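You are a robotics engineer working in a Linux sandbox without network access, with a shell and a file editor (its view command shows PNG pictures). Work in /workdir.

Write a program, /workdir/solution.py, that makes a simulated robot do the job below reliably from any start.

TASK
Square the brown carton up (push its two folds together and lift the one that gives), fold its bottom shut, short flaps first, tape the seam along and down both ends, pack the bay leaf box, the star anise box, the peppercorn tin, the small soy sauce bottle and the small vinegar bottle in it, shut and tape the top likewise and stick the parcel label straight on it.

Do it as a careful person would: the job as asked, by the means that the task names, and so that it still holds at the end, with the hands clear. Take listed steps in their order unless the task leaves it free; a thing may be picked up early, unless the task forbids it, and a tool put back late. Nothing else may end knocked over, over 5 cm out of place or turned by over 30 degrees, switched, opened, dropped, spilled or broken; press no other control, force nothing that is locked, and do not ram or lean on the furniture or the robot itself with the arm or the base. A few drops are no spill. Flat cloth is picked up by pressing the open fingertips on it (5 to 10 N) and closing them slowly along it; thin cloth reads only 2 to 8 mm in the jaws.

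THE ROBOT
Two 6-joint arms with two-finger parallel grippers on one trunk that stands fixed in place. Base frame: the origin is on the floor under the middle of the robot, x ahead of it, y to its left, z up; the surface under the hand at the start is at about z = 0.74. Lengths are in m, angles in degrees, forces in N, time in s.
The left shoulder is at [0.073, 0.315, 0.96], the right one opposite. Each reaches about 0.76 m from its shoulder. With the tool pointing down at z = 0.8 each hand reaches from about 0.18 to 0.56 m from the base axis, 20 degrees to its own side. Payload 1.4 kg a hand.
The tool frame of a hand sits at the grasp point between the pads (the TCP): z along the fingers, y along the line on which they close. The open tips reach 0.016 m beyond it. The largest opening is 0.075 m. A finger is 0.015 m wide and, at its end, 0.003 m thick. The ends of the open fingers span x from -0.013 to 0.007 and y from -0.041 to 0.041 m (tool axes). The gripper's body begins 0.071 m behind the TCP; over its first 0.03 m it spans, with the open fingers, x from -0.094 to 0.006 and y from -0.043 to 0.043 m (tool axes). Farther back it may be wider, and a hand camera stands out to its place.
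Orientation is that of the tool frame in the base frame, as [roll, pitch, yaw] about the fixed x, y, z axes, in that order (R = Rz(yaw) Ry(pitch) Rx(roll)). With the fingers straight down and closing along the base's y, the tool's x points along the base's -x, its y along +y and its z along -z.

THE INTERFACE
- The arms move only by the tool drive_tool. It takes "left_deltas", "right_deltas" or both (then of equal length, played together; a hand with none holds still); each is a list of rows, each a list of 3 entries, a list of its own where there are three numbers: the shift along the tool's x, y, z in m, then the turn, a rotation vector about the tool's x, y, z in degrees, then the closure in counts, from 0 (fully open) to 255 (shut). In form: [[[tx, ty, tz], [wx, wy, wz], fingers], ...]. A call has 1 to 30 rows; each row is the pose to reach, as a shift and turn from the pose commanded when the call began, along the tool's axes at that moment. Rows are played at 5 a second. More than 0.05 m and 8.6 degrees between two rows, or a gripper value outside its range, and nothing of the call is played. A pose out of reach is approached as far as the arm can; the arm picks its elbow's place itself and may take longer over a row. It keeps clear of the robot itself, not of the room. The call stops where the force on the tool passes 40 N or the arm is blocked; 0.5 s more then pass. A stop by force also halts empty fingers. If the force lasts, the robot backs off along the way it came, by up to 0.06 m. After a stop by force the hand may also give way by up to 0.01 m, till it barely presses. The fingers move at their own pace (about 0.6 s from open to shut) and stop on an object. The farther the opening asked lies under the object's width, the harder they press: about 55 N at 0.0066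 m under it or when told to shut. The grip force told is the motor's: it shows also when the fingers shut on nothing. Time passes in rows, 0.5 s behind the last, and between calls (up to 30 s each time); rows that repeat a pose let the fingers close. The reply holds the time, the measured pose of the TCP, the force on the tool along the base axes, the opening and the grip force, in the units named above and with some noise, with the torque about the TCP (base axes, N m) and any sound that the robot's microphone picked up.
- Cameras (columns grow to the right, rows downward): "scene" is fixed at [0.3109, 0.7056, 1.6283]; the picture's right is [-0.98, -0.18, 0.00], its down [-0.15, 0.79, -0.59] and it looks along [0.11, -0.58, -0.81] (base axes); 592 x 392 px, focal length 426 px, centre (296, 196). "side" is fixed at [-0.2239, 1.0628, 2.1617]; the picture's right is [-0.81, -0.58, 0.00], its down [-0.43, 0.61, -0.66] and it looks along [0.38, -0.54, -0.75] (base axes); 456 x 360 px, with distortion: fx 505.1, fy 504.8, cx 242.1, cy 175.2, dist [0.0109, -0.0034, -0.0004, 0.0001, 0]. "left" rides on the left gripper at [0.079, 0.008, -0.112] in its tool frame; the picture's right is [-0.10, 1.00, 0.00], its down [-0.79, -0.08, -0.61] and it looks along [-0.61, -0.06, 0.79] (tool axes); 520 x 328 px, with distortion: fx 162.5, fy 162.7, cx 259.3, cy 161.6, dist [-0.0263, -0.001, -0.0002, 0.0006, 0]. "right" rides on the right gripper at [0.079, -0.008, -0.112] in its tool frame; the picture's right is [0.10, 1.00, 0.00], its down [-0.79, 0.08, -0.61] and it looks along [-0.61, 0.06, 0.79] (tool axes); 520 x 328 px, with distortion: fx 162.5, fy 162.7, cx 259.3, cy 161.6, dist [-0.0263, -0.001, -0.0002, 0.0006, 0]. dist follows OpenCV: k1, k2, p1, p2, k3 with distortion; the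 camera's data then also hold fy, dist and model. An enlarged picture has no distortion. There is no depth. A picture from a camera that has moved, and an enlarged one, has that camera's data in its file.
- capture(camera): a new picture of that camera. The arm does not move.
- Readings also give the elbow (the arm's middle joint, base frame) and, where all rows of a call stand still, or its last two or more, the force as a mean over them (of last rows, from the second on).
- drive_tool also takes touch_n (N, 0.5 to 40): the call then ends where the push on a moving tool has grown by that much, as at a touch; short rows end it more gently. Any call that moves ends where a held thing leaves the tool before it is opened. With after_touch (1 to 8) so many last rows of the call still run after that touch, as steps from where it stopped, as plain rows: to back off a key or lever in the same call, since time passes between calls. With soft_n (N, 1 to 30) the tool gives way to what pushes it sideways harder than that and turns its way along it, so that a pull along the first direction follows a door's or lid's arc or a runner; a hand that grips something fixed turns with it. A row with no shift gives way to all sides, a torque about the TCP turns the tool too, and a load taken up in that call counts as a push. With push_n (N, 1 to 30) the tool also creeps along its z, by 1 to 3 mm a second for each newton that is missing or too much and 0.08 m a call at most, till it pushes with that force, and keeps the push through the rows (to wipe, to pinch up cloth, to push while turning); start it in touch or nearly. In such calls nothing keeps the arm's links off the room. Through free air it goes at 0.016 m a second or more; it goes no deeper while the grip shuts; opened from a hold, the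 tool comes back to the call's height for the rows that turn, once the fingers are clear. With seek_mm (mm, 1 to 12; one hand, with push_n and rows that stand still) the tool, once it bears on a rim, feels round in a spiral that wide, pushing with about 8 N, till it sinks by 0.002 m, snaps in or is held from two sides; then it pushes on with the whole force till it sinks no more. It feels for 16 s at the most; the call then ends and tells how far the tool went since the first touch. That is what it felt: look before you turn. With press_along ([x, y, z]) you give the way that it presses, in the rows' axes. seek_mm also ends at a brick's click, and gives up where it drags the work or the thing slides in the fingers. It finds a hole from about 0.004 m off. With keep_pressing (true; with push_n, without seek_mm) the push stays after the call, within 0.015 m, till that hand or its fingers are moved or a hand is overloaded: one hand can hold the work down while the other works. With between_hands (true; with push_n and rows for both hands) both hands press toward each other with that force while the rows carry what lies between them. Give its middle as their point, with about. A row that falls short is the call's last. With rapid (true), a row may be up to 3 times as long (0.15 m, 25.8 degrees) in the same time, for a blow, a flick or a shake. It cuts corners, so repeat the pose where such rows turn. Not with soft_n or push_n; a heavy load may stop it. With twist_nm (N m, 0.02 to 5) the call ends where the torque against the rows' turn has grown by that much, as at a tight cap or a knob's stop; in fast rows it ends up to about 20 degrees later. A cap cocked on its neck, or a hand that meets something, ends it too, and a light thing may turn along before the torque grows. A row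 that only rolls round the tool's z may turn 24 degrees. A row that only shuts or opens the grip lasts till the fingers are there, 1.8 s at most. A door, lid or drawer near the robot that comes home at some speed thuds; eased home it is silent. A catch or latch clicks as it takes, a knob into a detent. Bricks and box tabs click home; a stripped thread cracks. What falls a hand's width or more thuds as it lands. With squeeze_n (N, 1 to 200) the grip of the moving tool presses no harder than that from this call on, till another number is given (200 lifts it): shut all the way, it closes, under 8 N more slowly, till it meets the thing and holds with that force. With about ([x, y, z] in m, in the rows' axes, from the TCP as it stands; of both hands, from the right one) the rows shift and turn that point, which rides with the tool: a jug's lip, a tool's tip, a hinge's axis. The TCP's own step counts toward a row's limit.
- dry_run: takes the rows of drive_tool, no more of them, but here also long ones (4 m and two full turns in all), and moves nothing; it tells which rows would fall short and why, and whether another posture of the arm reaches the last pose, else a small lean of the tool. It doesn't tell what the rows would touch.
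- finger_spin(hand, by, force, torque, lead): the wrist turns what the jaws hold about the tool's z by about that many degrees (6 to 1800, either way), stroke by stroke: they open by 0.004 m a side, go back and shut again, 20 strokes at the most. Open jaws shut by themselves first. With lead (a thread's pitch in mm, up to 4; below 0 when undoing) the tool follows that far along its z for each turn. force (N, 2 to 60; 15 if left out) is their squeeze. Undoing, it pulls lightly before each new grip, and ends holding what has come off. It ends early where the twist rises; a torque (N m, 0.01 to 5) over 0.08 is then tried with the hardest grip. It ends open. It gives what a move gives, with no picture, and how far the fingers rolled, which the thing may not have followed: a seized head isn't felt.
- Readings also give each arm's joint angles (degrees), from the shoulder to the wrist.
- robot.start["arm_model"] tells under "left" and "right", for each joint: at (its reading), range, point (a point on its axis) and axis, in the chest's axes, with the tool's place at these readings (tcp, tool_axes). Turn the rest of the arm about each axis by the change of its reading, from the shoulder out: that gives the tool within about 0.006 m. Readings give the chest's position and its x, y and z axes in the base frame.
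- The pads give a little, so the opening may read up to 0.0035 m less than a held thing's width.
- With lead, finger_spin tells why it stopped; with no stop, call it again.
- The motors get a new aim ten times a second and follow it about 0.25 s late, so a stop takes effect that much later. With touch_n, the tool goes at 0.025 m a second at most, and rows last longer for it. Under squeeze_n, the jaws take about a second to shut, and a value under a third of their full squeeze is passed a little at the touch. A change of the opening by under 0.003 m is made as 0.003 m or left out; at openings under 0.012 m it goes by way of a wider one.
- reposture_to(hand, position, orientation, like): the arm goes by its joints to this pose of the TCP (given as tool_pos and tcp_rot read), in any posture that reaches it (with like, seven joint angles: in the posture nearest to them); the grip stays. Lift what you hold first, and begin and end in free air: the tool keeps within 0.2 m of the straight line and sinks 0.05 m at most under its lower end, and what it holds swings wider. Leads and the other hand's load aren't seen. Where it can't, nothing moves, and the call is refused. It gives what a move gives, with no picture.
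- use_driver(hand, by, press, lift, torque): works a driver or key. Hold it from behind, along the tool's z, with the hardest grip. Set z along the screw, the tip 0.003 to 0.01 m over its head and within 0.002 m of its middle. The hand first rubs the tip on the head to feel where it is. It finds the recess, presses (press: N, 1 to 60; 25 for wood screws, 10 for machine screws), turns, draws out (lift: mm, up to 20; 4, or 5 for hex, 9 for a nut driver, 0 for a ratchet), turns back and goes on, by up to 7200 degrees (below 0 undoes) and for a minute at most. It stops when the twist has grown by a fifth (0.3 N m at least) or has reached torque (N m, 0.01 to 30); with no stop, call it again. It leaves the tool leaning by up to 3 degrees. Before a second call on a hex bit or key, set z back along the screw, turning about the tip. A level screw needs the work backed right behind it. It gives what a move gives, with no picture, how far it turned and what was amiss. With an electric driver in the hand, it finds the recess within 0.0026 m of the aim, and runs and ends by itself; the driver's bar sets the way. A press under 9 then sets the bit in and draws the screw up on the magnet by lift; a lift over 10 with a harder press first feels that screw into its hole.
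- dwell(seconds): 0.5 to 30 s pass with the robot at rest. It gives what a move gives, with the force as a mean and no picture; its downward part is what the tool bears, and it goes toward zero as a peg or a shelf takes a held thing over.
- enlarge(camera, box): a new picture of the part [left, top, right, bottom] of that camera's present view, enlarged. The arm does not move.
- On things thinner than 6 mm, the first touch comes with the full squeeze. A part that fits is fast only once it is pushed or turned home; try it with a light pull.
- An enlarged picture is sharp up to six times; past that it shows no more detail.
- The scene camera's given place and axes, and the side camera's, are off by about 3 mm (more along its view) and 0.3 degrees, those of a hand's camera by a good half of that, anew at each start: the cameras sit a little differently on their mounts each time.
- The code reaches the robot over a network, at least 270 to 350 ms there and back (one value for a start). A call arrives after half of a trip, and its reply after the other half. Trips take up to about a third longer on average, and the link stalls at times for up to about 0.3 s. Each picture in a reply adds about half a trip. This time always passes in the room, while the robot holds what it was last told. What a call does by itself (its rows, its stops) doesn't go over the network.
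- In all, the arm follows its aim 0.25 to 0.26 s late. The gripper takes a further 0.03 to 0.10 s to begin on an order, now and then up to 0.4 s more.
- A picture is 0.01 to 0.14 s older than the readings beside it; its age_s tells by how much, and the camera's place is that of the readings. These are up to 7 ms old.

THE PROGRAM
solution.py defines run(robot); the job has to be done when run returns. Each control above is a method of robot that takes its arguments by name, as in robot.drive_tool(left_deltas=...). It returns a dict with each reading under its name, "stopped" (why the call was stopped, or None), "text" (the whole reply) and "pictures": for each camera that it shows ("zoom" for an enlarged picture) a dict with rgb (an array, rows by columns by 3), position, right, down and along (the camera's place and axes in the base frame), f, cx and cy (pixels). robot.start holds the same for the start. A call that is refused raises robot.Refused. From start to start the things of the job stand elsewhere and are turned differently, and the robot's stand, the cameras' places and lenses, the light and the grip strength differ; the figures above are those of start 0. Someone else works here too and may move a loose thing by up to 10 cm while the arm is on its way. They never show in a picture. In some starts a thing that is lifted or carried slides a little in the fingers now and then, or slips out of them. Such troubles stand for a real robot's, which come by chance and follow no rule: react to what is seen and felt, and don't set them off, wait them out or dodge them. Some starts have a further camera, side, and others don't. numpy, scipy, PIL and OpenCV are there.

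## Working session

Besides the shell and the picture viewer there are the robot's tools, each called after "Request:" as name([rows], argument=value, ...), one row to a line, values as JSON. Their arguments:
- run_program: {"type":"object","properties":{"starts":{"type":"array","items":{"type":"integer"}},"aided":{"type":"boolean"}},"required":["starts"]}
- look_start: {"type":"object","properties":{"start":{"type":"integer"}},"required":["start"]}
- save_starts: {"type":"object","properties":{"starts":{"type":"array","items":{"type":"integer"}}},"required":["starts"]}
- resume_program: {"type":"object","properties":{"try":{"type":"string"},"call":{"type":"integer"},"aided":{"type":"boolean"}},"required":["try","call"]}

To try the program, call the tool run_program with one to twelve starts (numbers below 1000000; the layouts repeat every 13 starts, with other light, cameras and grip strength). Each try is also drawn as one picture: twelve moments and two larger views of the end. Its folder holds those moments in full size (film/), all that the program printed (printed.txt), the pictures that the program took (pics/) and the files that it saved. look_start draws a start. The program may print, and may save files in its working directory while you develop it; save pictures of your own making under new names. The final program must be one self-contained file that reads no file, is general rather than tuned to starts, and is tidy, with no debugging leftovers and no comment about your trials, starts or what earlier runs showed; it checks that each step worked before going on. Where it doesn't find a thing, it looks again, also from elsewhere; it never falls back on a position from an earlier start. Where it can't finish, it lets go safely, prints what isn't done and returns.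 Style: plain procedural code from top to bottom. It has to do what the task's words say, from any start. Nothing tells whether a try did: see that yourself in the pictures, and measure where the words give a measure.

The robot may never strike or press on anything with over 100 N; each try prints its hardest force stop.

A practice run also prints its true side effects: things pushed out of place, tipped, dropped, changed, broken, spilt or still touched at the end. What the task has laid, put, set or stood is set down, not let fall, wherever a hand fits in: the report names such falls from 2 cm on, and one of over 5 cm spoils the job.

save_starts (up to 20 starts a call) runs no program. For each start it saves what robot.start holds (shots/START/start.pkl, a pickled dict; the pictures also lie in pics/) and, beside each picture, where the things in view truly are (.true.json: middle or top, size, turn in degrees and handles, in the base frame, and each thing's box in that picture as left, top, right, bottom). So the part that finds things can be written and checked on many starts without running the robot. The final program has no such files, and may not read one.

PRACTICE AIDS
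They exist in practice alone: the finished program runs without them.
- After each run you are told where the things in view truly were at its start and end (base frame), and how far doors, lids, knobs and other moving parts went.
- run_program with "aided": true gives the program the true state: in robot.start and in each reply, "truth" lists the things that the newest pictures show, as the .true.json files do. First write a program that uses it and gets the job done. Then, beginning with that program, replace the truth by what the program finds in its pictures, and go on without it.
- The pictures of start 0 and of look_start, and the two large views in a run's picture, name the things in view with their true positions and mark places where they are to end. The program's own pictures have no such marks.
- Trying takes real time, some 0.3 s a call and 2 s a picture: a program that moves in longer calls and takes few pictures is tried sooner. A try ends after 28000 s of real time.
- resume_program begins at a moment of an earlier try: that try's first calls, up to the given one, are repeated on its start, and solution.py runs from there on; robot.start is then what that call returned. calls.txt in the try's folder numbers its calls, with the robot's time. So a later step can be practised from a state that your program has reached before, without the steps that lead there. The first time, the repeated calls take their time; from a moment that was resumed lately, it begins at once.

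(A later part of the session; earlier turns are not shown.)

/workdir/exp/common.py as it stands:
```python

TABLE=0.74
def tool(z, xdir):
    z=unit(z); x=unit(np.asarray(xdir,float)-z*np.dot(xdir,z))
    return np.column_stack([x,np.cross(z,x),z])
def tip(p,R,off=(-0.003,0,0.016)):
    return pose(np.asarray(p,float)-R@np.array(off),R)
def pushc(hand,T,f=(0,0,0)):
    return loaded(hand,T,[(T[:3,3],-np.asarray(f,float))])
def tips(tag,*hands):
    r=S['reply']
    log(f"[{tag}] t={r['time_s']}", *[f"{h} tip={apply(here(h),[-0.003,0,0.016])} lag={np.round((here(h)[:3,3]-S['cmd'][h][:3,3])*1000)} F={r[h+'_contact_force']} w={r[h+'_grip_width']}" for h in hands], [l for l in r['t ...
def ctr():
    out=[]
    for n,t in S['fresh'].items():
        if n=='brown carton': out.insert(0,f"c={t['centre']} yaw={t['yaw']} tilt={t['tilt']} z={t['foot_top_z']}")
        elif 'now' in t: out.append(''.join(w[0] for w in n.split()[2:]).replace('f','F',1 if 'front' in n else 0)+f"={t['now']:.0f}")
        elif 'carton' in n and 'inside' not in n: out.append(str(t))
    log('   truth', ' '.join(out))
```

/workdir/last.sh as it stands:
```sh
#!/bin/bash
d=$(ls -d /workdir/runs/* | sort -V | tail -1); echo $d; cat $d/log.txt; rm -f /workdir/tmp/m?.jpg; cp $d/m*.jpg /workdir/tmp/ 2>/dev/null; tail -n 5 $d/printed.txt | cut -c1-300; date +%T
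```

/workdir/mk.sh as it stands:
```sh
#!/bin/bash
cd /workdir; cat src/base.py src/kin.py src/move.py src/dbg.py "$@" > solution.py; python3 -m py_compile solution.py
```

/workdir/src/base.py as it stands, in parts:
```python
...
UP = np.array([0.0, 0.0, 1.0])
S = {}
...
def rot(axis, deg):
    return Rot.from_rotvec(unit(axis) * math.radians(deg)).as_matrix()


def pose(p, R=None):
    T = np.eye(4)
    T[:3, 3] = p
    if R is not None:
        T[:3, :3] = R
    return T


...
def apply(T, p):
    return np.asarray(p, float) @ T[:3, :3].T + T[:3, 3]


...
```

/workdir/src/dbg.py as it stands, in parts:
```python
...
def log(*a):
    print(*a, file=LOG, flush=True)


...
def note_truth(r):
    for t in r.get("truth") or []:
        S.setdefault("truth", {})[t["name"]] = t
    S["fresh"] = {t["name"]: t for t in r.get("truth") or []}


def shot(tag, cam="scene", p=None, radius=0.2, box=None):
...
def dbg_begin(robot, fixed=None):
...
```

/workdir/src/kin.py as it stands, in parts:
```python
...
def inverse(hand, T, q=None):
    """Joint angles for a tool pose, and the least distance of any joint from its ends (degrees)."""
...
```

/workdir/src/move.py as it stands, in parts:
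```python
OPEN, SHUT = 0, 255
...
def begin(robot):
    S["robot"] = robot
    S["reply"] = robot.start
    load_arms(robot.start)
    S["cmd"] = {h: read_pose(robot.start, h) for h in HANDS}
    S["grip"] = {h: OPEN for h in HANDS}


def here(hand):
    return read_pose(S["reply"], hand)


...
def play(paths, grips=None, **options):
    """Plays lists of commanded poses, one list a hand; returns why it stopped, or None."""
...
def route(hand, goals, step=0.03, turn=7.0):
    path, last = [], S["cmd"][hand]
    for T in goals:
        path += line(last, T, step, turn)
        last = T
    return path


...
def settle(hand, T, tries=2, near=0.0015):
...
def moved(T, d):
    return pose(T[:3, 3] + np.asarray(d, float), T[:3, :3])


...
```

Request:
resume_program(try="015_start0", call=23, aided=true)

```text
start 0: the program ran to its end; ended at 72 s after 18 calls; force stops 0; side effects: none; picture: runs/016_start0/film.png
truly, at the start (base frame, m): brown carton middle [0.419, 0.047, 0.742], turned -91.0 degrees; bay leaf box middle [0.67, 0.404, 0.76], turned 139.0 degrees; brown carton inside top [0.375, 0.048, 0.818], turned -91.0 degrees; star anise box middle [0.585, 0.306, 0.764], turned 139.0 degrees; peppercorn tin middle [0.497, 0.33, 0.772], turned 139.0 degrees; small soy sauce bottle middle [0.633, 0.49, 0.784], turned 139.0 degrees; small vinegar bottle middle [0.564, 0.41, 0.784], turned 139.0 degrees; parcel label middle [0.461, -0.459, 0.815], turned -94.0 degrees; label feeder middle [0.487, -0.461, 0.777], turned -94.0 degrees; red tape gun middle [0.469, -0.287, 0.769], turned -4.0 degrees; brown carton right bottom flap middle [0.33, -0.136, 0.744], turned to -0.0 degrees (shut 90.0, open 0.0); brown carton back bottom flap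 middle [0.327, -0.101, 0.751], turned to 0.0 degrees (shut 90.0, open 0.0); brown carton back wall middle [0.416, -0.103, 0.751], turned to 178.0 degrees (shut 90.0, open 0.0); brown carton back top flap middle [0.504, -0.105, 0.751], turned to 0.0 degrees (shut 90.0, open 0.0)
truly, at the end (base frame, m): brown carton middle [0.383, 0.095, 0.742], turned -82.0 degrees; bay leaf box middle [0.67, 0.404, 0.76], turned 139.0 degrees; brown carton inside top [0.339, 0.089, 0.818], turned -82.0 degrees; star anise box middle [0.585, 0.306, 0.764], turned 139.0 degrees; peppercorn tin middle [0.497, 0.33, 0.772], turned 139.0 degrees; small soy sauce bottle middle [0.633, 0.49, 0.784], turned 139.0 degrees; small vinegar bottle middle [0.564, 0.41, 0.784], turned 139.0 degrees; parcel label middle [0.461, -0.459, 0.815], turned -94.0 degrees; brown carton left bottom flap middle [0.294, 0.121, 0.764], turned to 0.5 degrees (shut 90.0, open 0.0); brown carton front bottom flap middle [0.295, 0.083, 0.742], turned to 0.4 degrees (shut 90.0, open 0.0); brown carton left wall middle [0.378, 0.132, 0.765], turned to 14.7 degrees (shut 90.0, open 0.0); brown carton right bottom flap middle [0.324, -0.098, 0.761], turned to 0.3 degrees (shut 90.0, open 0.0); brown carton back bottom flap middle [0.315, -0.061, 0.783], turned to 0.6 degrees (shut 90.0, open 0.0); brown carton left top flap middle [0.462, 0.144, 0.765], turned to 0.0 degrees (shut 90.0, open 0.0); brown carton right wall middle [0.408, -0.087, 0.761], turned to 14.7 degrees (shut 90.0, open 0.0); red tape gun middle [0.469, -0.287, 0.769], turned -4.0 degrees
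truly, parts that move: brown carton right bottom flap turns from 90 (shut) to 0 (open) degrees: -0 at the start, -0.5 to 1.2 on the way, 0.3 at the end; brown carton back bottom flap turns from 90 (shut) to 0 (open) degrees: 0 at the start, -0.1 to 1 on the way, 0.6 at the end; brown carton back wall turns from 90 (shut) to 0 (open) degrees: 178 at the start, 129.2 to 178 on the way, 165.3 at the end; brown carton back top flap turns from 90 (shut) to 0 (open) degrees: 0 at the start, 0 to 0 on the way, 0 at the end; brown carton left bottom flap turns from 90 (shut) to 0 (open) degrees: 0 at the start, 0 to 3.2 on the way, 0.5 at the end; brown carton left wall turns from 90 (shut) to 0 (open) degrees: 2 at the start, 2 to 50.8 on the way, 14.7 at the end; brown carton front bottom flap turns from 90 (shut) to 0 (open) degrees: 0 at the start, -0.3 to 0.4 on the way, 0.4 at the end; brown carton left top flap turns from 90 (shut) to 0 (open) degrees: 0 at the start, 0 to 0 on the way, 0 at the end
```

```bash
cd /workdir && ./last.sh
```

```text
/workdir/runs/016_start0
resumed at 33.9 state of 33.5
   truth c=[0.426, 0.049, 0.742] yaw=-94.0 tilt=0 z=[0.74, 0.744] lbf=3 rbf=1 lw=51 Fbf=0 bbf=1 bw=129 ltf=0 btf=0
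   truth c=[0.422, 0.076, 0.754] yaw=-95.0 tilt=4 z=[0.743, 0.765] lbf=2 rbf=0 lw=36 Fbf=-0 bbf=1 bw=144 ltf=0 btf=0
!! stopped None ["left hand out of reach, approached as far as the arm can: row 7 (row 7: the arm would meet the robot's body; short by 0.018 m and 6.0 degrees)"]
!! stopped None ["left hand out of reach, approached as far as the arm can: row 1 (row 1: the arm would meet the robot's body; short by 0.004 m and 1.0 degrees)"]
[pin] t=40.7 left tip=[0.261  0.1656 0.777 ] lag=[0. 0. 0.] F=[1.9, -1.3, -0.9] w=0.0 
   truth c=[0.383, 0.095, 0.742] yaw=-82.0 tilt=0 z=[0.74, 0.743] lbf=0 Fbf=0 rbf=0 bbf=1 lw=15 bw=165 ltf=0 btf=0
[th80] t=43.9 left tip=[0.2609 0.1657 0.7769] lag=[-0.  0. -0.] F=[2.3, -1.3, -0.3] w=0.0 right tip=[ 0.3472 -0.0875  0.8752] lag=[ 2. -2.  2.] F=[-0.2, 0.5, 2.0] w=0.0 
   truth c=[0.383, 0.095, 0.742] yaw=-82.0 tilt=0 z=[0.74, 0.743] lbf=0 bbf=1 Fbf=0 rbf=0 bw=165 lw=15 btf=0 ltf=0
[th100] t=47.0 left tip=[0.2608 0.1657 0.7769] lag=[-0.  0. -0.] F=[1.9, -1.7, -1.7] w=0.0 right tip=[ 0.3465 -0.0395  0.8754] lag=[ 1. -1.  2.] F=[1.0, -0.5, 2.8] w=0.0 
   truth c=[0.383, 0.095, 0.742] yaw=-82.0 tilt=0 z=[0.74, 0.743] lbf=0 bbf=1 bw=165 Fbf=0 rbf=0 lw=15 btf=0 ltf=0
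[th120] t=50.0 left tip=[0.2608 0.1658 0.7769] lag=[-0.  0. -0.] F=[1.6, -0.6, -1.0] w=0.0 right tip=[0.3461 0.0028 0.8563] lag=[-0. -3. -1.] F=[-1.2, -2.2, 2.2] w=0.0 
   truth c=[0.383, 0.095, 0.742] yaw=-82.0 tilt=0 z=[0.74, 0.743] lbf=0 bbf=1 bw=165 Fbf=0 rbf=0 lw=15 btf=0 ltf=0
[th135] t=52.9 left tip=[0.2607 0.1658 0.7768] lag=[-0.  0. -0.] F=[2.1, -1.2, -1.3] w=0.0 right tip=[0.3461 0.0313 0.8362] lag=[-1. -2.  1.] F=[-0.4, -1.3, 2.9] w=0.0 
   truth c=[0.383, 0.095, 0.742] yaw=-82.0 tilt=0 z=[0.74, 0.743] lbf=0 bbf=1 bw=165 Fbf=0 lw=15 rbf=0 btf=0 Ftf=1
   truth c=[0.383, 0.095, 0.742] yaw=-82.0 tilt=0 z=[0.74, 0.743] lbf=0 Fbf=0 lw=15 rbf=0 bbf=1 ltf=0 bw=165
   truth c=[0.383, 0.095, 0.742] yaw=-82.0 tilt=0 z=[0.74, 0.743] lbf=0 Fbf=0 lw=15 rbf=0 bbf=1 ltf=0 bw=165
12:31:51
```

View /workdir/tmp/m0.jpg

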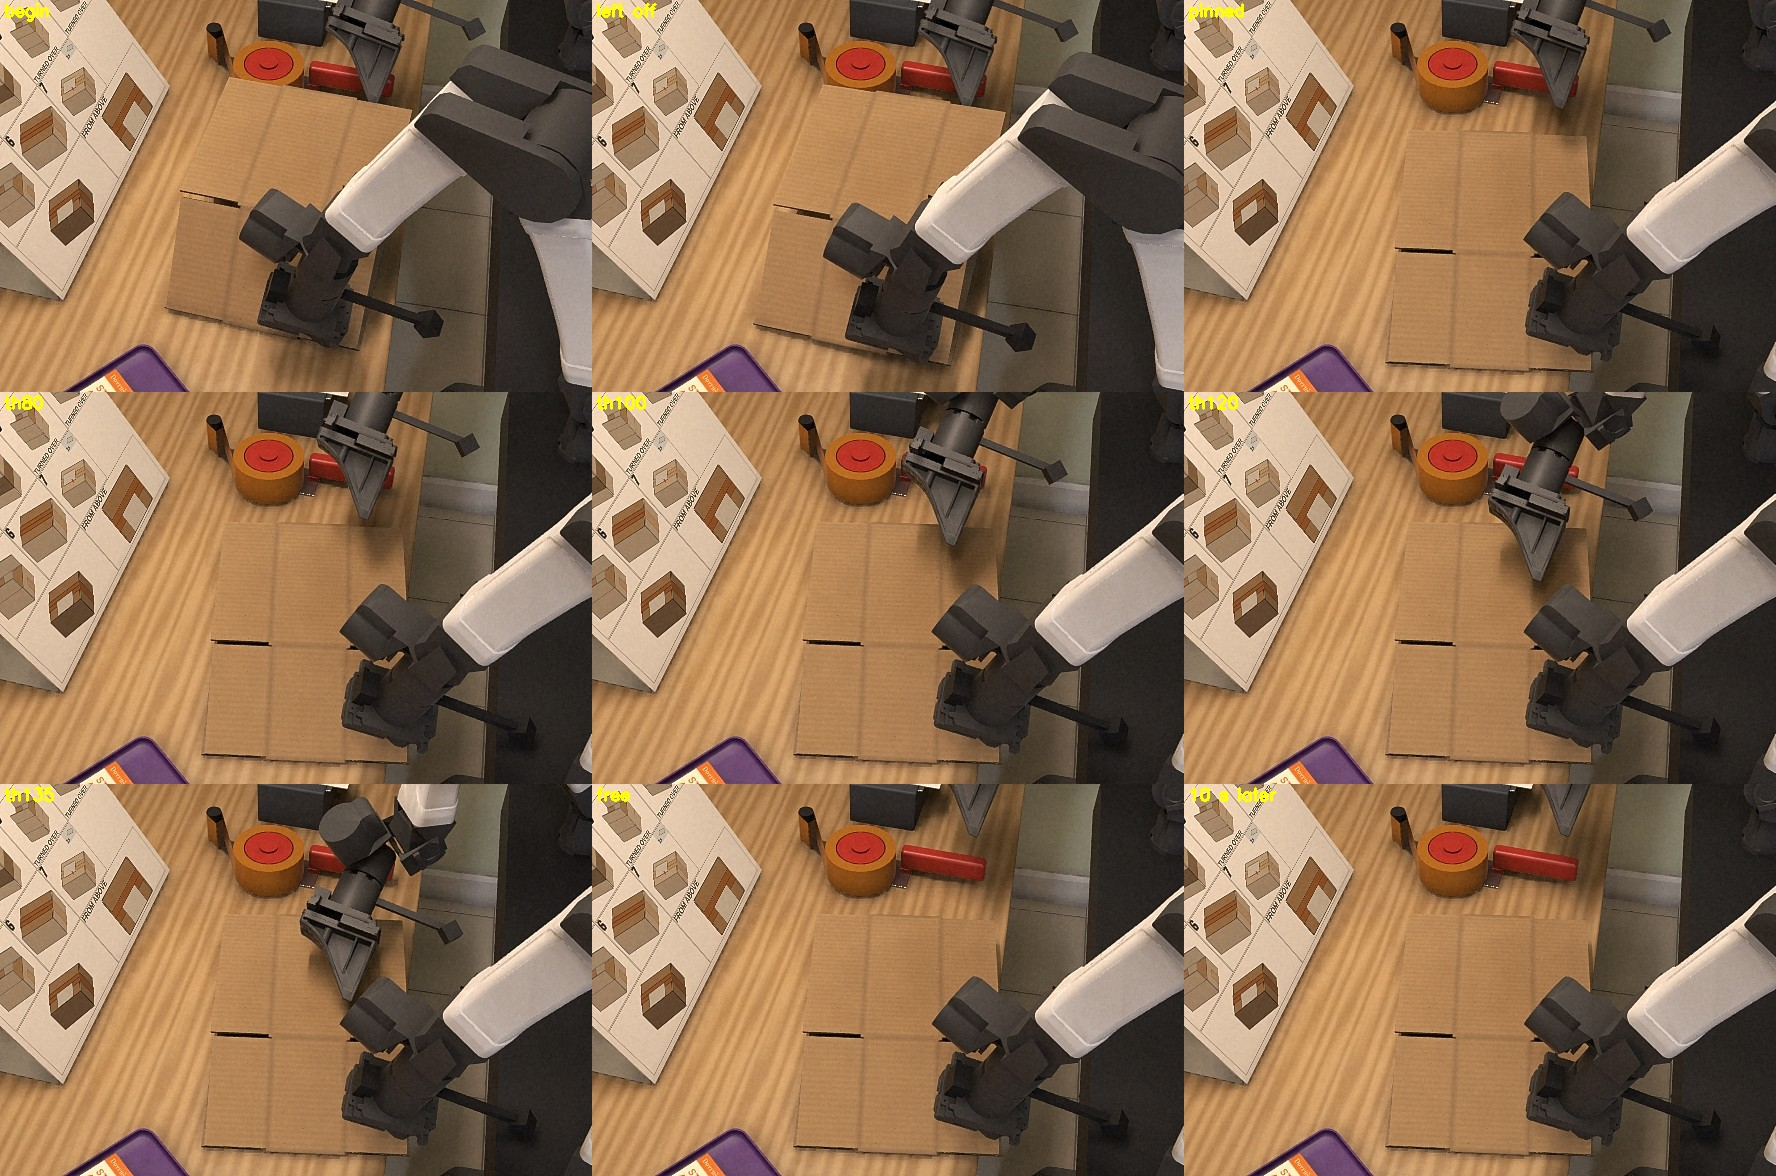

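```bash
cd /workdir && cat > exp/s5.py <<'EOF'

def run(robot):
    begin(robot); dbg_begin(robot)
    t=S['truth']['brown carton']
    C=pose([t['centre'][0],t['centre'][1],TABLE],rot(UP,t['yaw']+90))
    S['C']=C
    Rc=C[:3,:3]; U=-0.072
    def look(tag):
        shot(tag,'side',apply(C,[0,-0.0,0.08]),0.22); ctr()
    RR=Rc@tool([0.3,0.55,-1],[-1,0,0])
    def L(v,w,lean=-10): return tip(apply(C,[-0.095,v,w]),Rc@rot([1,0,0],-lean)@tool([0.55,0,-1],[0,-1,0]),(0.006,0,0.016))
    def R(v,w,a=0): return tip(apply(C,[U,v,w]),rot(Rc[:,0],a*0.3)@RR)
    log(inverse('left',L(0.13,0.03)),inverse('left',L(0.11,0.0,40)))
    play({'left':route('left',[L(0.13,0.15),L(0.13,0.03)],0.025),'right':route('right',[R(-0.275,0.15),R(-0.275,0.03)],0.025)},{'left':SHUT,'right':SHUT})
    play({'left':route('left',[L(0.13,-0.002)],0.008),'right':route('right',[R(-0.275,-0.005)],0.008)}); tips('down','left','right')
    zl=apply(here('left'),[0.006,0,0.016])[2]-TABLE; zr=apply(here('right'),[-0.003,0,0.016])[2]-TABLE
    play({'left':route('left',[L(0.13,zl+0.002),pushc('left',L(0.108,zl),[0,-7,-3])],0.005),'right':route('right',[R(-0.275,zr+0.002),pushc('right',R(-0.258,zr+0.002),[0,8,0])],0.005)}); tips('squeeze','left','right')
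    for f in (10,15,19,23,27):
        play({'right':route('right',[pushc('right',R(-0.255,zr+0.045),[0,f,-f*0.1])],0.005),'left':route('left',[pushc('left',L(0.108,zl),[0,-f*0.85,-3])],0.005)}); tips(f'f{f}','left','right')
        if f>12: note_truth(robot.capture(camera='side')); ctr()
        if S['truth']['brown carton back wall']['now']<170: break
    look('open')
    last=20
    for th in (40,60,80,100,120,135):
        path=[pushc('right',R(-0.108-0.146*math.cos(math.radians(a)),zr+0.14*math.sin(math.radians(a)),min(a,60)),max(2,7-a*0.05)*np.array([0,math.cos(math.radians(min(a,40))),-math.sin(math.radians(min(a,40)))])) for a in np.arange(last+2.5,th+1,2.5)]
        lpath=[pushc('left',L(0.108,zl+0.002,np.clip(a-50,-10,45)),[0,-3,-4]) for a in np.arange(last+2.5,th+1,2.5)]
        last=th
        play({'right':path,'left':lpath}); tips(f'th{th}','left','right')
        look(f'th{th}')
    path=[R(-0.108-0.146*math.cos(math.radians(a)),zr+0.14*math.sin(math.radians(a)),min(a,60)) for a in np.arange(130,15,-5)]
    play({'right':path}); look('back')
    robot.dwell(seconds=10); look('10 s later')
EOF
./mk.sh src/gun0.py exp/common.py exp/s5.py
```

```text
(no output)
```

Request:
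run_program(starts=[0], aided=true)

```text
start 0: the program ran to its end; ended at 58 s after 29 calls; force stops 4, the hardest at 44 N; side effects: none; picture: runs/017_start0/film.png
truly, at the start (base frame, m): brown carton middle [0.419, 0.047, 0.742], turned -91.0 degrees; bay leaf box middle [0.67, 0.404, 0.76], turned 139.0 degrees; brown carton inside top [0.375, 0.048, 0.818], turned -91.0 degrees; star anise box middle [0.585, 0.306, 0.764], turned 139.0 degrees; peppercorn tin middle [0.497, 0.33, 0.772], turned 139.0 degrees; small soy sauce bottle middle [0.633, 0.49, 0.784], turned 139.0 degrees; small vinegar bottle middle [0.564, 0.41, 0.784], turned 139.0 degrees; parcel label middle [0.461, -0.459, 0.815], turned -94.0 degrees; label feeder middle [0.487, -0.461, 0.777], turned -94.0 degrees; red tape gun middle [0.469, -0.287, 0.769], turned -4.0 degrees; brown carton right bottom flap middle [0.33, -0.136, 0.744], turned to -0.0 degrees (shut 90.0, open 0.0); brown carton back bottom flap middle [0.327, -0.101, 0.751], turned to 0.0 degrees (shut 90.0, open 0.0); brown carton back wall middle [0.416, -0.103, 0.751], turned to 178.0 degrees (shut 90.0, open 0.0); brown carton back top flap middle [0.504, -0.105, 0.751], turned to 0.0 degrees (shut 90.0, open 0.0)
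truly, at the end (base frame, m): brown carton middle [0.421, 0.049, 0.742], turned -91.0 degrees; bay leaf box middle [0.67, 0.404, 0.76], turned 139.0 degrees; brown carton inside top [0.377, 0.049, 0.819], turned -91.0 degrees; star anise box middle [0.585, 0.306, 0.764], turned 139.0 degrees; peppercorn tin middle [0.497, 0.33, 0.772], turned 139.0 degrees; small soy sauce bottle middle [0.633, 0.49, 0.784], turned 139.0 degrees; small vinegar bottle middle [0.564, 0.41, 0.784], turned 139.0 degrees; parcel label middle [0.461, -0.459, 0.815], turned -94.0 degrees; brown carton left bottom flap middle [0.337, 0.085, 0.748], turned to 0.6 degrees (shut 90.0, open 0.0); brown carton right bottom flap middle [0.334, -0.135, 0.744], turned to -0.2 degrees (shut 90.0, open 0.0); brown carton back bottom flap middle [0.33, -0.1, 0.751], turned to 0.1 degrees (shut 90.0, open 0.0); brown carton right wall middle [0.419, -0.137, 0.744], turned to 2.0 degrees (shut 90.0, open 0.0); brown carton front bottom flap middle [0.333, 0.05, 0.742], turned to -0.2 degrees (shut 90.0, open 0.0); brown carton left wall middle [0.422, 0.084, 0.748], turned to 2.0 degrees (shut 90.0, open 0.0); brown carton back wall middle [0.419, -0.101, 0.751], turned to 178.0 degrees (shut 90.0, open 0.0); red tape gun middle [0.469, -0.287, 0.769], turned -4.0 degrees
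truly, parts that move: brown carton right bottom flap turns from 90 (shut) to 0 (open) degrees: -0 at the start, -0.2 to -0 on the way, -0.2 at the end; brown carton back bottom flap turns from 90 (shut) to 0 (open) degrees: 0 at the start, -0.1 to 0.1 on the way, 0.1 at the end; brown carton back wall turns from 90 (shut) to 0 (open) degrees: 178 at the start, 178 to 178 on the way, 178 at the end; brown carton back top flap turns from 90 (shut) to 0 (open) degrees: 0 at the start, 0 to 0.2 on the way, 0.2 at the end; brown carton left bottom flap turns from 90 (shut) to 0 (open) degrees: 0 at the start, 0 to 0.6 on the way, 0.6 at the end; brown carton front bottom flap turns from 90 (shut) to 0 (open) degrees: 0 at the start, -0.3 to 0 on the way, -0.2 at the end; brown carton left wall turns from 90 (shut) to 0 (open) degrees: 2 at the start, 2 to 2.1 on the way, 2 at the end; brown carton left top flap turns from 90 (shut) to 0 (open) degrees: 0 at the start, 0 to 0 on the way, 0 at the end
```

```bash
cd /workdir && ./last.sh
```

```text
/workdir/runs/017_start0
(array([ 28.8276,   6.325 , 157.2751,  -5.9712, 111.0724, 111.0356]), 6.964432565754464) (array([ -0.3547,  50.435 , 163.1348, -68.479 ,  54.939 , 110.6642]), 7.335774209903093)
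[down] t=6.6 left tip=[0.3292 0.1867 0.7495] lag=[ 3. -1. 10.] F=[-10.7, 2.8, 24.7] w=0.0 right tip=[ 0.3433 -0.2276  0.7428] lag=[ 1. -1.  8.] F=[-2.0, -0.9, 7.2] w=0.0 
[squeeze] t=10.5 left tip=[0.3256 0.1628 0.7529] lag=[-2. 30. -4.] F=[-4.2, 8.1, 7.4] w=0.0 right tip=[ 0.3364 -0.1982  0.7488] lag=[  0. -14.  -7.] F=[-0.8, -6.2, -0.6] w=0.0 
[f10] t=13.2 left tip=[0.326  0.1616 0.7532] lag=[-4. 37. -7.] F=[-2.6, 9.6, 6.1] w=0.0 right tip=[ 0.3357 -0.1964  0.7891] lag=[  2. -20. -11.] F=[0.6, -7.0, -1.6] w=0.0 
[f15] t=15.4 left tip=[0.327  0.1605 0.7536] lag=[ -9.  58. -19.] F=[-4.5, 12.1, 9.2] w=0.0 right tip=[ 0.336  -0.1949  0.7905] lag=[  8. -32. -16.] F=[0.6, -11.0, -1.0] w=0.0 
   truth c=[0.425, 0.052, 0.753] yaw=-93.0 tilt=6 z=[0.74, 0.766] lbf=1 rbf=0 Fbf=-0 bbf=-0 lw=2 bw=178 btf=0
[f19] t=17.9 left tip=[0.3278 0.1598 0.7543] lag=[-11.  75. -29.] F=[-2.1, 13.7, 7.7] w=0.0 right tip=[ 0.3357 -0.1939  0.7906] lag=[ 12. -41. -22.] F=[1.8, -15.5, 0.8] w=0.0 
   truth c=[0.425, 0.052, 0.753] yaw=-93.0 tilt=6 z=[0.74, 0.766] lbf=1 rbf=0 Fbf=-0 bbf=-0 lw=2 bw=178 btf=0
[f23] t=20.4 left tip=[0.3282 0.1589 0.7547] lag=[-14.  92. -40.] F=[-2.6, 17.8, 5.6] w=0.0 right tip=[ 0.3359 -0.1928  0.7912] lag=[ 17. -50. -28.] F=[0.3, -18.7, 1.4] w=0.0 
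   truth c=[0.425, 0.052, 0.753] yaw=-93.0 tilt=6 z=[0.74, 0.766] lbf=1 rbf=0 Fbf=-0 bbf=-0 lw=2 bw=178 btf=0
[f27] t=22.9 left tip=[0.3289 0.1581 0.7553] lag=[-15. 108. -52.] F=[-3.7, 21.3, 5.5] w=0.0 right tip=[ 0.3358 -0.192   0.792 ] lag=[ 22. -59. -34.] F=[1.1, -21.4, 1.6] w=0.0 
   truth c=[0.425, 0.052, 0.753] yaw=-93.0 tilt=6 z=[0.74, 0.766] lbf=1 rbf=0 Fbf=-0 bbf=-0 lw=2 bw=178 btf=0
   truth c=[0.425, 0.052, 0.753] yaw=-93.0 tilt=6 z=[0.74, 0.766] lbf=1 rbf=0 Fbf=-0 bbf=-0 lw=2 bw=178 btf=0
[th40] t=27.2 left tip=[0.3172 0.158  0.7513] lag=[0. 1. 5.] F=[1.5, 0.2, 0.2] w=0.0 right tip=[ 0.3329 -0.1692  0.8248] lag=[-2. -3. -5.] F=[1.8, -0.5, -2.0] w=0.0 
   truth c=[0.422, 0.05, 0.742] yaw=-91.0 tilt=0 z=[0.74, 0.744] lbf=1 rbf=-0 Fbf=-0 bbf=0 lw=2 bw=178 ltf=0
[th60] t=30.5 left tip=[0.3164 0.1605 0.752 ] lag=[ 5. -1. 11.] F=[-9.5, 5.6, 20.7] w=0.0 right tip=[ 0.3361 -0.1325  0.8571] lag=[-1. -3. -3.] F=[4.0, -0.9, -1.2] w=0.0 
   truth c=[0.421, 0.049, 0.742] yaw=-91.0 tilt=0 z=[0.74, 0.744] lbf=1 Fbf=-0 rbf=-0 bbf=0 lw=2 bw=178 ltf=0 btf=0
!! stopped stopped in row 8 (left hand): the force on the tool passed its limit at 41 N (the readings are from after the stop); the commanded pose is now the measured one []
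[th80] t=33.9 left tip=[0.3202 0.1645 0.7602] lag=[0. 0. 0.] F=[-0.3, 2.0, 0.6] w=0.0 right tip=[ 0.3345 -0.0886  0.8712] lag=[0. 0. 0.] F=[-0.6, 0.2, 0.9] w=0.0 ['stops so far: 1, the hardest at 41 N', 'stopped in row 8 (left hand): the force on the tool passed its limit at 41 N (the readings are from after the stop); the commanded pose is now the measured one']
   truth c=[0.421, 0.049, 0.742] yaw=-91.0 tilt=0 z=[0.74, 0.744] lbf=1 Fbf=-0 bbf=0 lw=2 rbf=-0 bw=178 ltf=0 btf=0
!! stopped stopped in row 3 (left hand): the force on the tool passed its limit at 44 N (the readings are from after the stop); the commanded pose is now the measured one []
[th100] t=35.9 left tip=[0.3196 0.1642 0.7604] lag=[0. 0. 0.] F=[-1.0, 0.5, 0.5] w=0.0 right tip=[ 0.3386 -0.0789  0.8762] lag=[0. 0. 0.] F=[2.4, 0.3, 0.3] w=0.0 ['stops so far: 2, the hardest at 44 N', 'stopped in row 3 (left hand): the force on the tool passed its limit at 44 N (the readings are from after the stop); the commanded pose is now the measured one']
   truth c=[0.421, 0.049, 0.742] yaw=-91.0 tilt=0 z=[0.74, 0.744] lbf=1 Fbf=-0 bbf=0 lw=2 rbf=-0 bw=178 ltf=0 btf=0
!! stopped stopped in row 2 (left hand): the force on the tool passed its limit at 44 N (the readings are from after the stop); the commanded pose is now the measured one ["left hand out of reach, approached as far as the arm can: row 2 (row 2: the arm would meet the robot's body; short by 0.004 m and 1.0 degrees)"]
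[th120] t=37.8 left tip=[0.3209 0.1661 0.7661] lag=[0. 0. 0.] F=[-0.3, 0.8, 2.8] w=0.0 right tip=[ 0.3393 -0.0687  0.875 ] lag=[0. 0. 0.] F=[2.3, 1.0, -0.8] w=0.0 ['stops so far: 3, the hardest at 44 N', 'stopped in row 2 (left hand): the force on the tool passed its limit at 44 N (the readings are from after the stop); the commanded pose is now the measured one']
   truth c=[0.421, 0.049, 0.742] yaw=-91.0 tilt=0 z=[0.74, 0.744] lbf=1 Fbf=-0 bbf=0 lw=2 rbf=-0 bw=178 ltf=0 btf=0
!! stopped stopped in row 2 (left hand): the force on the tool passed its limit at 40 N (the readings are from after the stop); the commanded pose is now the measured one []
[th135] t=39.5 left tip=[0.3219 0.1663 0.7658] lag=[0. 0. 0.] F=[0.3, -0.3, 0.4] w=0.0 right tip=[ 0.3399 -0.0656  0.8739] lag=[0. 0. 0.] F=[1.8, 0.5, -1.2] w=0.0 ['stops so far: 4, the hardest at 44 N', 'stopped in row 2 (left hand): the force on the tool passed its limit at 40 N (the readings are from after the stop); the commanded pose is now the measured one']
   truth c=[0.421, 0.049, 0.742] yaw=-91.0 tilt=0 z=[0.74, 0.744] lbf=1 Fbf=-0 bbf=0 lw=2 rbf=-0 bw=178 ltf=0 btf=0
   truth c=[0.421, 0.049, 0.742] yaw=-91.0 tilt=0 z=[0.74, 0.744] lbf=1 rbf=-0 bbf=0 Fbf=-0 lw=2 bw=178 btf=0
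   truth c=[0.421, 0.049, 0.742] yaw=-91.0 tilt=0 z=[0.74, 0.744] lbf=1 rbf=-0 bbf=0 Fbf=-0 lw=2 bw=178 btf=0
12:34:40
```

View /workdir/tmp/m0.jpg

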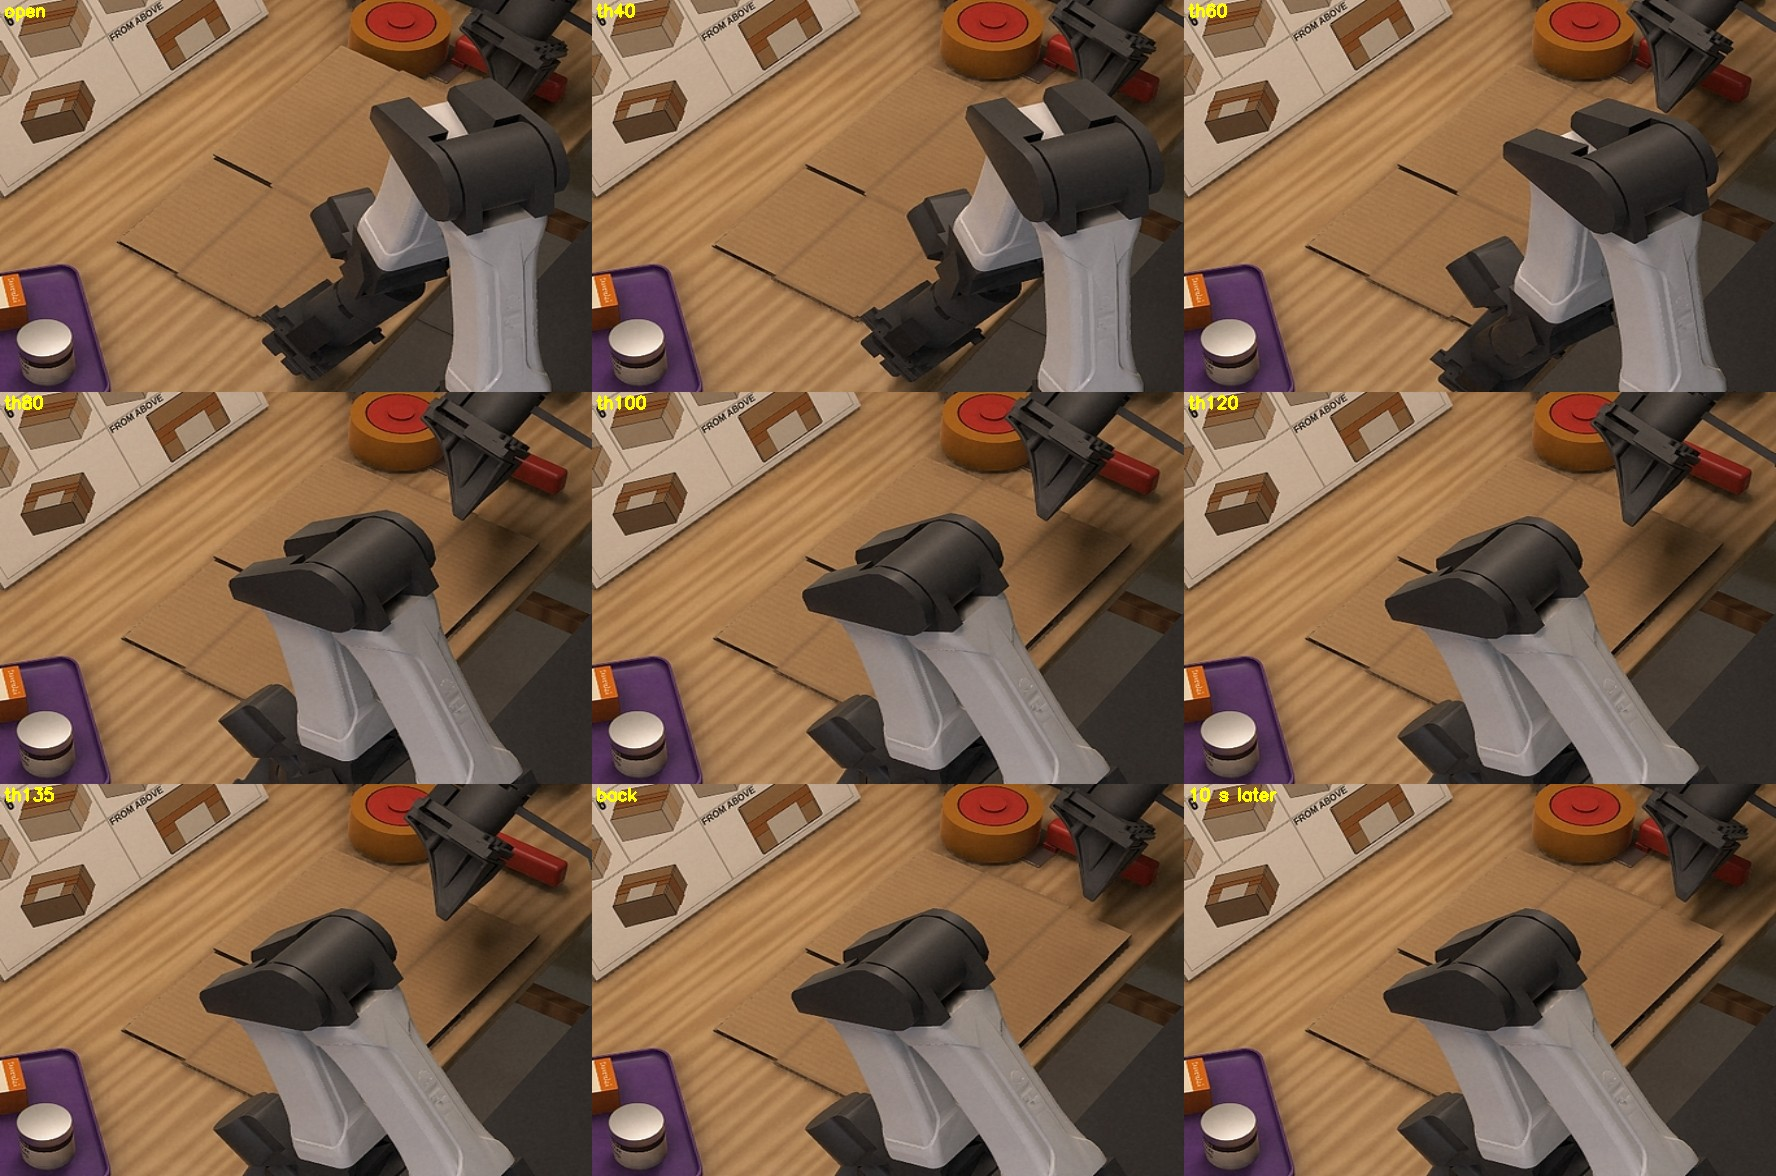

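```bash
cd /workdir && cat > exp/s6.py <<'EOF'

def run(robot):
    begin(robot); dbg_begin(robot)
    U=-0.02
    def frame():
        t=S['truth']['brown carton']
        return pose([t['centre'][0],t['centre'][1],TABLE],rot(UP,t['yaw']+90))
    C=frame(); Rc=C[:3,:3]
    RL=Rc@tool([0.3,-0.9,-1],[-1,0,0]); RR=Rc@tool([0.3,0.65,-1],[-1,0,0])
    def L(v,w): return tip(apply(C,[U,v,w]),RL)
    def R(v,w,a=0): return tip(apply(C,[U,v,w]),rot(Rc[:,0],a*0.3)@RR)
    play({'left':route('left',[L(0.13,0.15),L(0.13,0.03)],0.025),'right':route('right',[R(-0.27,0.15),R(-0.27,0.03)],0.025)},{'left':SHUT,'right':SHUT})
    play({'left':route('left',[L(0.13,0.001)],0.008),'right':route('right',[R(-0.27,-0.002)],0.008)}); tips('down','left','right')
    zl=apply(here('left'),[-0.003,0,0.016])[2]-TABLE; zr=apply(here('right'),[-0.003,0,0.016])[2]-TABLE
    for h in (0.002,0.0045,0.007,0.0095):
        C=frame()
        play({'left':route('left',[L(0.125,zl+0.002)],0.005),'right':route('right',[R(-0.268,zr+h+0.004),R(-0.268,zr+h)],0.005)})
        settle('right',R(-0.268,zr+h))
        d=C[:3,1]
        play({'left':route('left',[L(0.098,zl-0.001)],0.005),'right':route('right',[moved(S['cmd']['right'],0.022*d)],0.005)}); tips(f'touch h={h}','left','right')
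        shot(f'R{h}','right',box=[215,95,305,152]); shot(f'L{h}','left',box=[215,95,305,152])
        TL,TR=here('left'),here('right')
        play({'left':route('left',[pushc('left',TL,-6*d-2*UP)],0.005),'right':route('right',[pushc('right',TR,7*d)],0.005)})
        for f in (7,10,13,16,20,24):
            play({'right':route('right',[pushc('right',moved(TR,0.025*UP+0.002*d),f*d-0.05*f*UP)],0.008),'left':route('left',[pushc('left',TL,-0.85*f*d-2*UP)],0.008)})
            note_truth(robot.capture(camera='side'))
            th=180-S['truth']['brown carton back wall']['now']
            log('   f',f,S['reply']['left_contact_force'],S['reply']['right_contact_force'],'theta',round(th,1),'tilt',S['truth']['brown carton']['tilt'])
            if th>5: break
        play({'left':route('left',[TL],0.01),'right':route('right',[TR],0.01)})
        play({'left':route('left',[moved(TL,0.02*d+0.002*UP)],0.01),'right':route('right',[moved(TR,-0.015*d)],0.01)})
        note_truth(robot.capture(camera='side')); ctr()
EOF
./mk.sh src/gun0.py exp/common.py exp/s6.py
```

```text
(no output)
```

Request:
run_program(starts=[0], aided=true)

```text
start 0: the program ran to its end; ended at 102 s after 82 calls; force stops 0; side effects: none; picture: runs/018_start0/film.png
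truly, at the start (base frame, m): brown carton middle [0.419, 0.047, 0.742], turned -91.0 degrees; bay leaf box middle [0.67, 0.404, 0.76], turned 139.0 degrees; brown carton inside top [0.375, 0.048, 0.818], turned -91.0 degrees; star anise box middle [0.585, 0.306, 0.764], turned 139.0 degrees; peppercorn tin middle [0.497, 0.33, 0.772], turned 139.0 degrees; small soy sauce bottle middle [0.633, 0.49, 0.784], turned 139.0 degrees; small vinegar bottle middle [0.564, 0.41, 0.784], turned 139.0 degrees; parcel label middle [0.461, -0.459, 0.815], turned -94.0 degrees; label feeder middle [0.487, -0.461, 0.777], turned -94.0 degrees; red tape gun middle [0.469, -0.287, 0.769], turned -4.0 degrees; brown carton right bottom flap middle [0.33, -0.136, 0.744], turned to -0.0 degrees (shut 90.0, open 0.0); brown carton back bottom flap middle [0.327, -0.101, 0.751], turned to 0.0 degrees (shut 90.0, open 0.0); brown carton back wall middle [0.416, -0.103, 0.751], turned to 178.0 degrees (shut 90.0, open 0.0); brown carton back top flap middle [0.504, -0.105, 0.751], turned to 0.0 degrees (shut 90.0, open 0.0)
truly, at the end (base frame, m): brown carton middle [0.422, 0.065, 0.742], turned -94.0 degrees; bay leaf box middle [0.67, 0.404, 0.76], turned 139.0 degrees; brown carton inside top [0.378, 0.069, 0.818], turned -94.0 degrees; star anise box middle [0.585, 0.306, 0.764], turned 139.0 degrees; peppercorn tin middle [0.497, 0.33, 0.772], turned 139.0 degrees; small soy sauce bottle middle [0.633, 0.49, 0.784], turned 139.0 degrees; small vinegar bottle middle [0.564, 0.41, 0.784], turned 139.0 degrees; parcel label middle [0.461, -0.459, 0.815], turned -94.0 degrees; brown carton right wall middle [0.408, -0.119, 0.744], turned to 2.0 degrees (shut 90.0, open 0.0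); brown carton left wall middle [0.425, 0.1, 0.748], turned to 2.0 degrees (shut 90.0, open 0.0); brown carton left bottom flap middle [0.34, 0.107, 0.748], turned to 0.0 degrees (shut 90.0, open 0.0); brown carton right bottom flap middle [0.324, -0.113, 0.744], turned to -0.0 degrees (shut 90.0, open 0.0); red tape gun middle [0.469, -0.287, 0.769], turned -4.0 degrees; brown carton back wall middle [0.411, -0.084, 0.751], turned to 178.0 degrees (shut 90.0, open 0.0); brown carton left top flap middle [0.51, 0.094, 0.748], turned to 0.0 degrees (shut 90.0, open 0.0); brown carton back bottom flap middle [0.322, -0.077, 0.751], turned to 0.0 degrees (shut 90.0, open 0.0)
truly, parts that move: brown carton right bottom flap turns from 90 (shut) to 0 (open) degrees: -0 at the start, -0 to -0 on the way, -0 at the end; brown carton back bottom flap turns from 90 (shut) to 0 (open) degrees: 0 at the start, 0 to 0 on the way, 0 at the end; brown carton back wall turns from 90 (shut) to 0 (open) degrees: 178 at the start, 170.5 to 178 on the way, 178 at the end; brown carton back top flap turns from 90 (shut) to 0 (open) degrees: 0 at the start, 0 to 0 on the way, 0 at the end; brown carton left wall turns from 90 (shut) to 0 (open) degrees: 2 at the start, 2 to 9.5 on the way, 2 at the end; brown carton left bottom flap turns from 90 (shut) to 0 (open) degrees: 0 at the start, 0 to 0 on the way, 0 at the end; brown carton left top flap turns from 90 (shut) to 0 (open) degrees: 0 at the start, 0 to 0 on the way, 0 at the end; brown carton front bottom flap turns from 90 (shut) to 0 (open) degrees: 0 at the start, 0 to 0 on the way, 0 at the end
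```

```bash
cd /workdir && ./last.sh
```

```text
/workdir/runs/018_start0
[down] t=7.0 left tip=[0.4034 0.1787 0.7497] lag=[2. 1. 9.] F=[-2.2, 0.9, 5.2] w=0.0 right tip=[ 0.3957 -0.2244  0.7427] lag=[ 1. -2.  5.] F=[-2.2, -0.3, 3.6] w=0.0 
[touch h=0.002] t=11.9 left tip=[0.4029 0.1596 0.7508] lag=[ 2. 14.  2.] F=[1.1, 9.6, 5.7] w=0.0 right tip=[ 0.3952 -0.209   0.7434] lag=[  0. -12.  -2.] F=[1.7, -7.3, 2.2] w=0.0 
   f 7 [0.7, 6.7, 1.0] [0.4, -6.4, -2.2] theta 2.0 tilt 3
   f 10 [-2.8, 8.4, 2.7] [-0.7, -9.6, -1.1] theta 2.0 tilt 3
   f 13 [-3.0, 9.4, 2.2] [-1.3, -11.7, -0.6] theta 2.0 tilt 3
   f 16 [0.1, 13.3, 1.9] [1.9, -13.5, -2.0] theta 2.0 tilt 3
   f 20 [1.0, 14.4, 1.6] [1.0, -18.1, -0.3] theta 2.0 tilt 3
   f 24 [3.3, 19.2, -0.1] [-1.4, -21.5, 0.6] theta 2.0 tilt 3
   truth c=[0.419, 0.051, 0.742] yaw=-91.0 tilt=0 z=[0.74, 0.743] lw=2 rbf=-0 lbf=0 bw=178 bbf=0 ltf=0 Fbf=0
[touch h=0.0045] t=37.7 left tip=[0.4057 0.1637 0.7522] lag=[ 5. 14.  4.] F=[0.9, 8.4, 4.2] w=0.0 right tip=[ 0.3964 -0.204   0.7448] lag=[  0. -13.  -5.] F=[1.5, -5.1, -0.7] w=0.0 
   f 7 [-1.3, 6.1, 1.5] [1.9, -5.8, -3.9] theta 2.0 tilt 3
   f 10 [2.5, 9.6, 1.5] [2.9, -10.7, -2.0] theta 2.0 tilt 3
   f 13 [-0.1, 10.7, 1.8] [-1.2, -11.1, -0.9] theta 2.0 tilt 3
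   f 16 [0.3, 11.6, 3.6] [5.0, -15.3, -2.5] theta 2.0 tilt 3
   f 20 [2.6, 15.7, 1.1] [0.1, -18.6, -0.9] theta 2.0 tilt 3
   f 24 [2.0, 18.8, 2.2] [-4.3, -19.9, 0.2] theta 2.0 tilt 3
   truth c=[0.42, 0.056, 0.742] yaw=-92.0 tilt=0 z=[0.74, 0.743] lw=2 lbf=0 rbf=-0 bw=178 ltf=0 bbf=0 Fbf=0
[touch h=0.007] t=63.6 left tip=[0.4082 0.1696 0.752 ] lag=[ 5. 15.  4.] F=[0.4, 8.5, 4.2] w=0.0 right tip=[ 0.3917 -0.1991  0.7504] lag=[ -1. -12.  -3.] F=[2.4, -5.1, 0.8] w=0.0 
   f 7 [0.9, 5.6, 1.9] [0.3, -8.3, -3.5] theta 2.0 tilt 3
   f 10 [-2.6, 7.3, 1.4] [-0.1, -8.5, -2.5] theta 2.6 tilt 3
   f 13 [1.1, 9.2, 1.2] [1.1, -11.4, -1.5] theta 9.5 tilt 0
   truth c=[0.42, 0.06, 0.742] yaw=-93.0 tilt=0 z=[0.74, 0.743] lw=2 lbf=0 rbf=-0 bw=178 Fbf=0 ltf=0 bbf=0
[touch h=0.0095] t=82.1 left tip=[0.4121 0.1743 0.7519] lag=[ 7. 15.  3.] F=[1.0, 10.0, 5.7] w=0.0 right tip=[ 0.3851 -0.193   0.7479] lag=[  1. -12.  -5.] F=[1.5, -4.7, 1.0] w=0.0 
   f 7 [0.1, 7.0, 2.8] [-0.6, -6.5, -2.5] theta 2.0 tilt 3
   f 10 [1.2, 9.2, 2.3] [-0.6, -8.9, -0.9] theta 2.0 tilt 3
   f 13 [-1.6, 9.6, 2.9] [-0.3, -11.6, -1.1] theta 2.0 tilt 3
   f 16 [1.3, 12.6, 4.5] [2.1, -16.0, 0.7] theta 2.0 tilt 3
   f 20 [2.3, 15.9, 3.4] [-4.8, -17.2, 0.8] theta 2.0 tilt 3
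   f 24 [1.2, 17.8, 3.6] [-4.2, -18.2, 0.6] theta 2.0 tilt 3
   truth c=[0.422, 0.065, 0.742] yaw=-94.0 tilt=0 z=[0.74, 0.743] lw=2 lbf=0 rbf=-0 bw=178 ltf=0 bbf=0 Fbf=0
12:39:09
```

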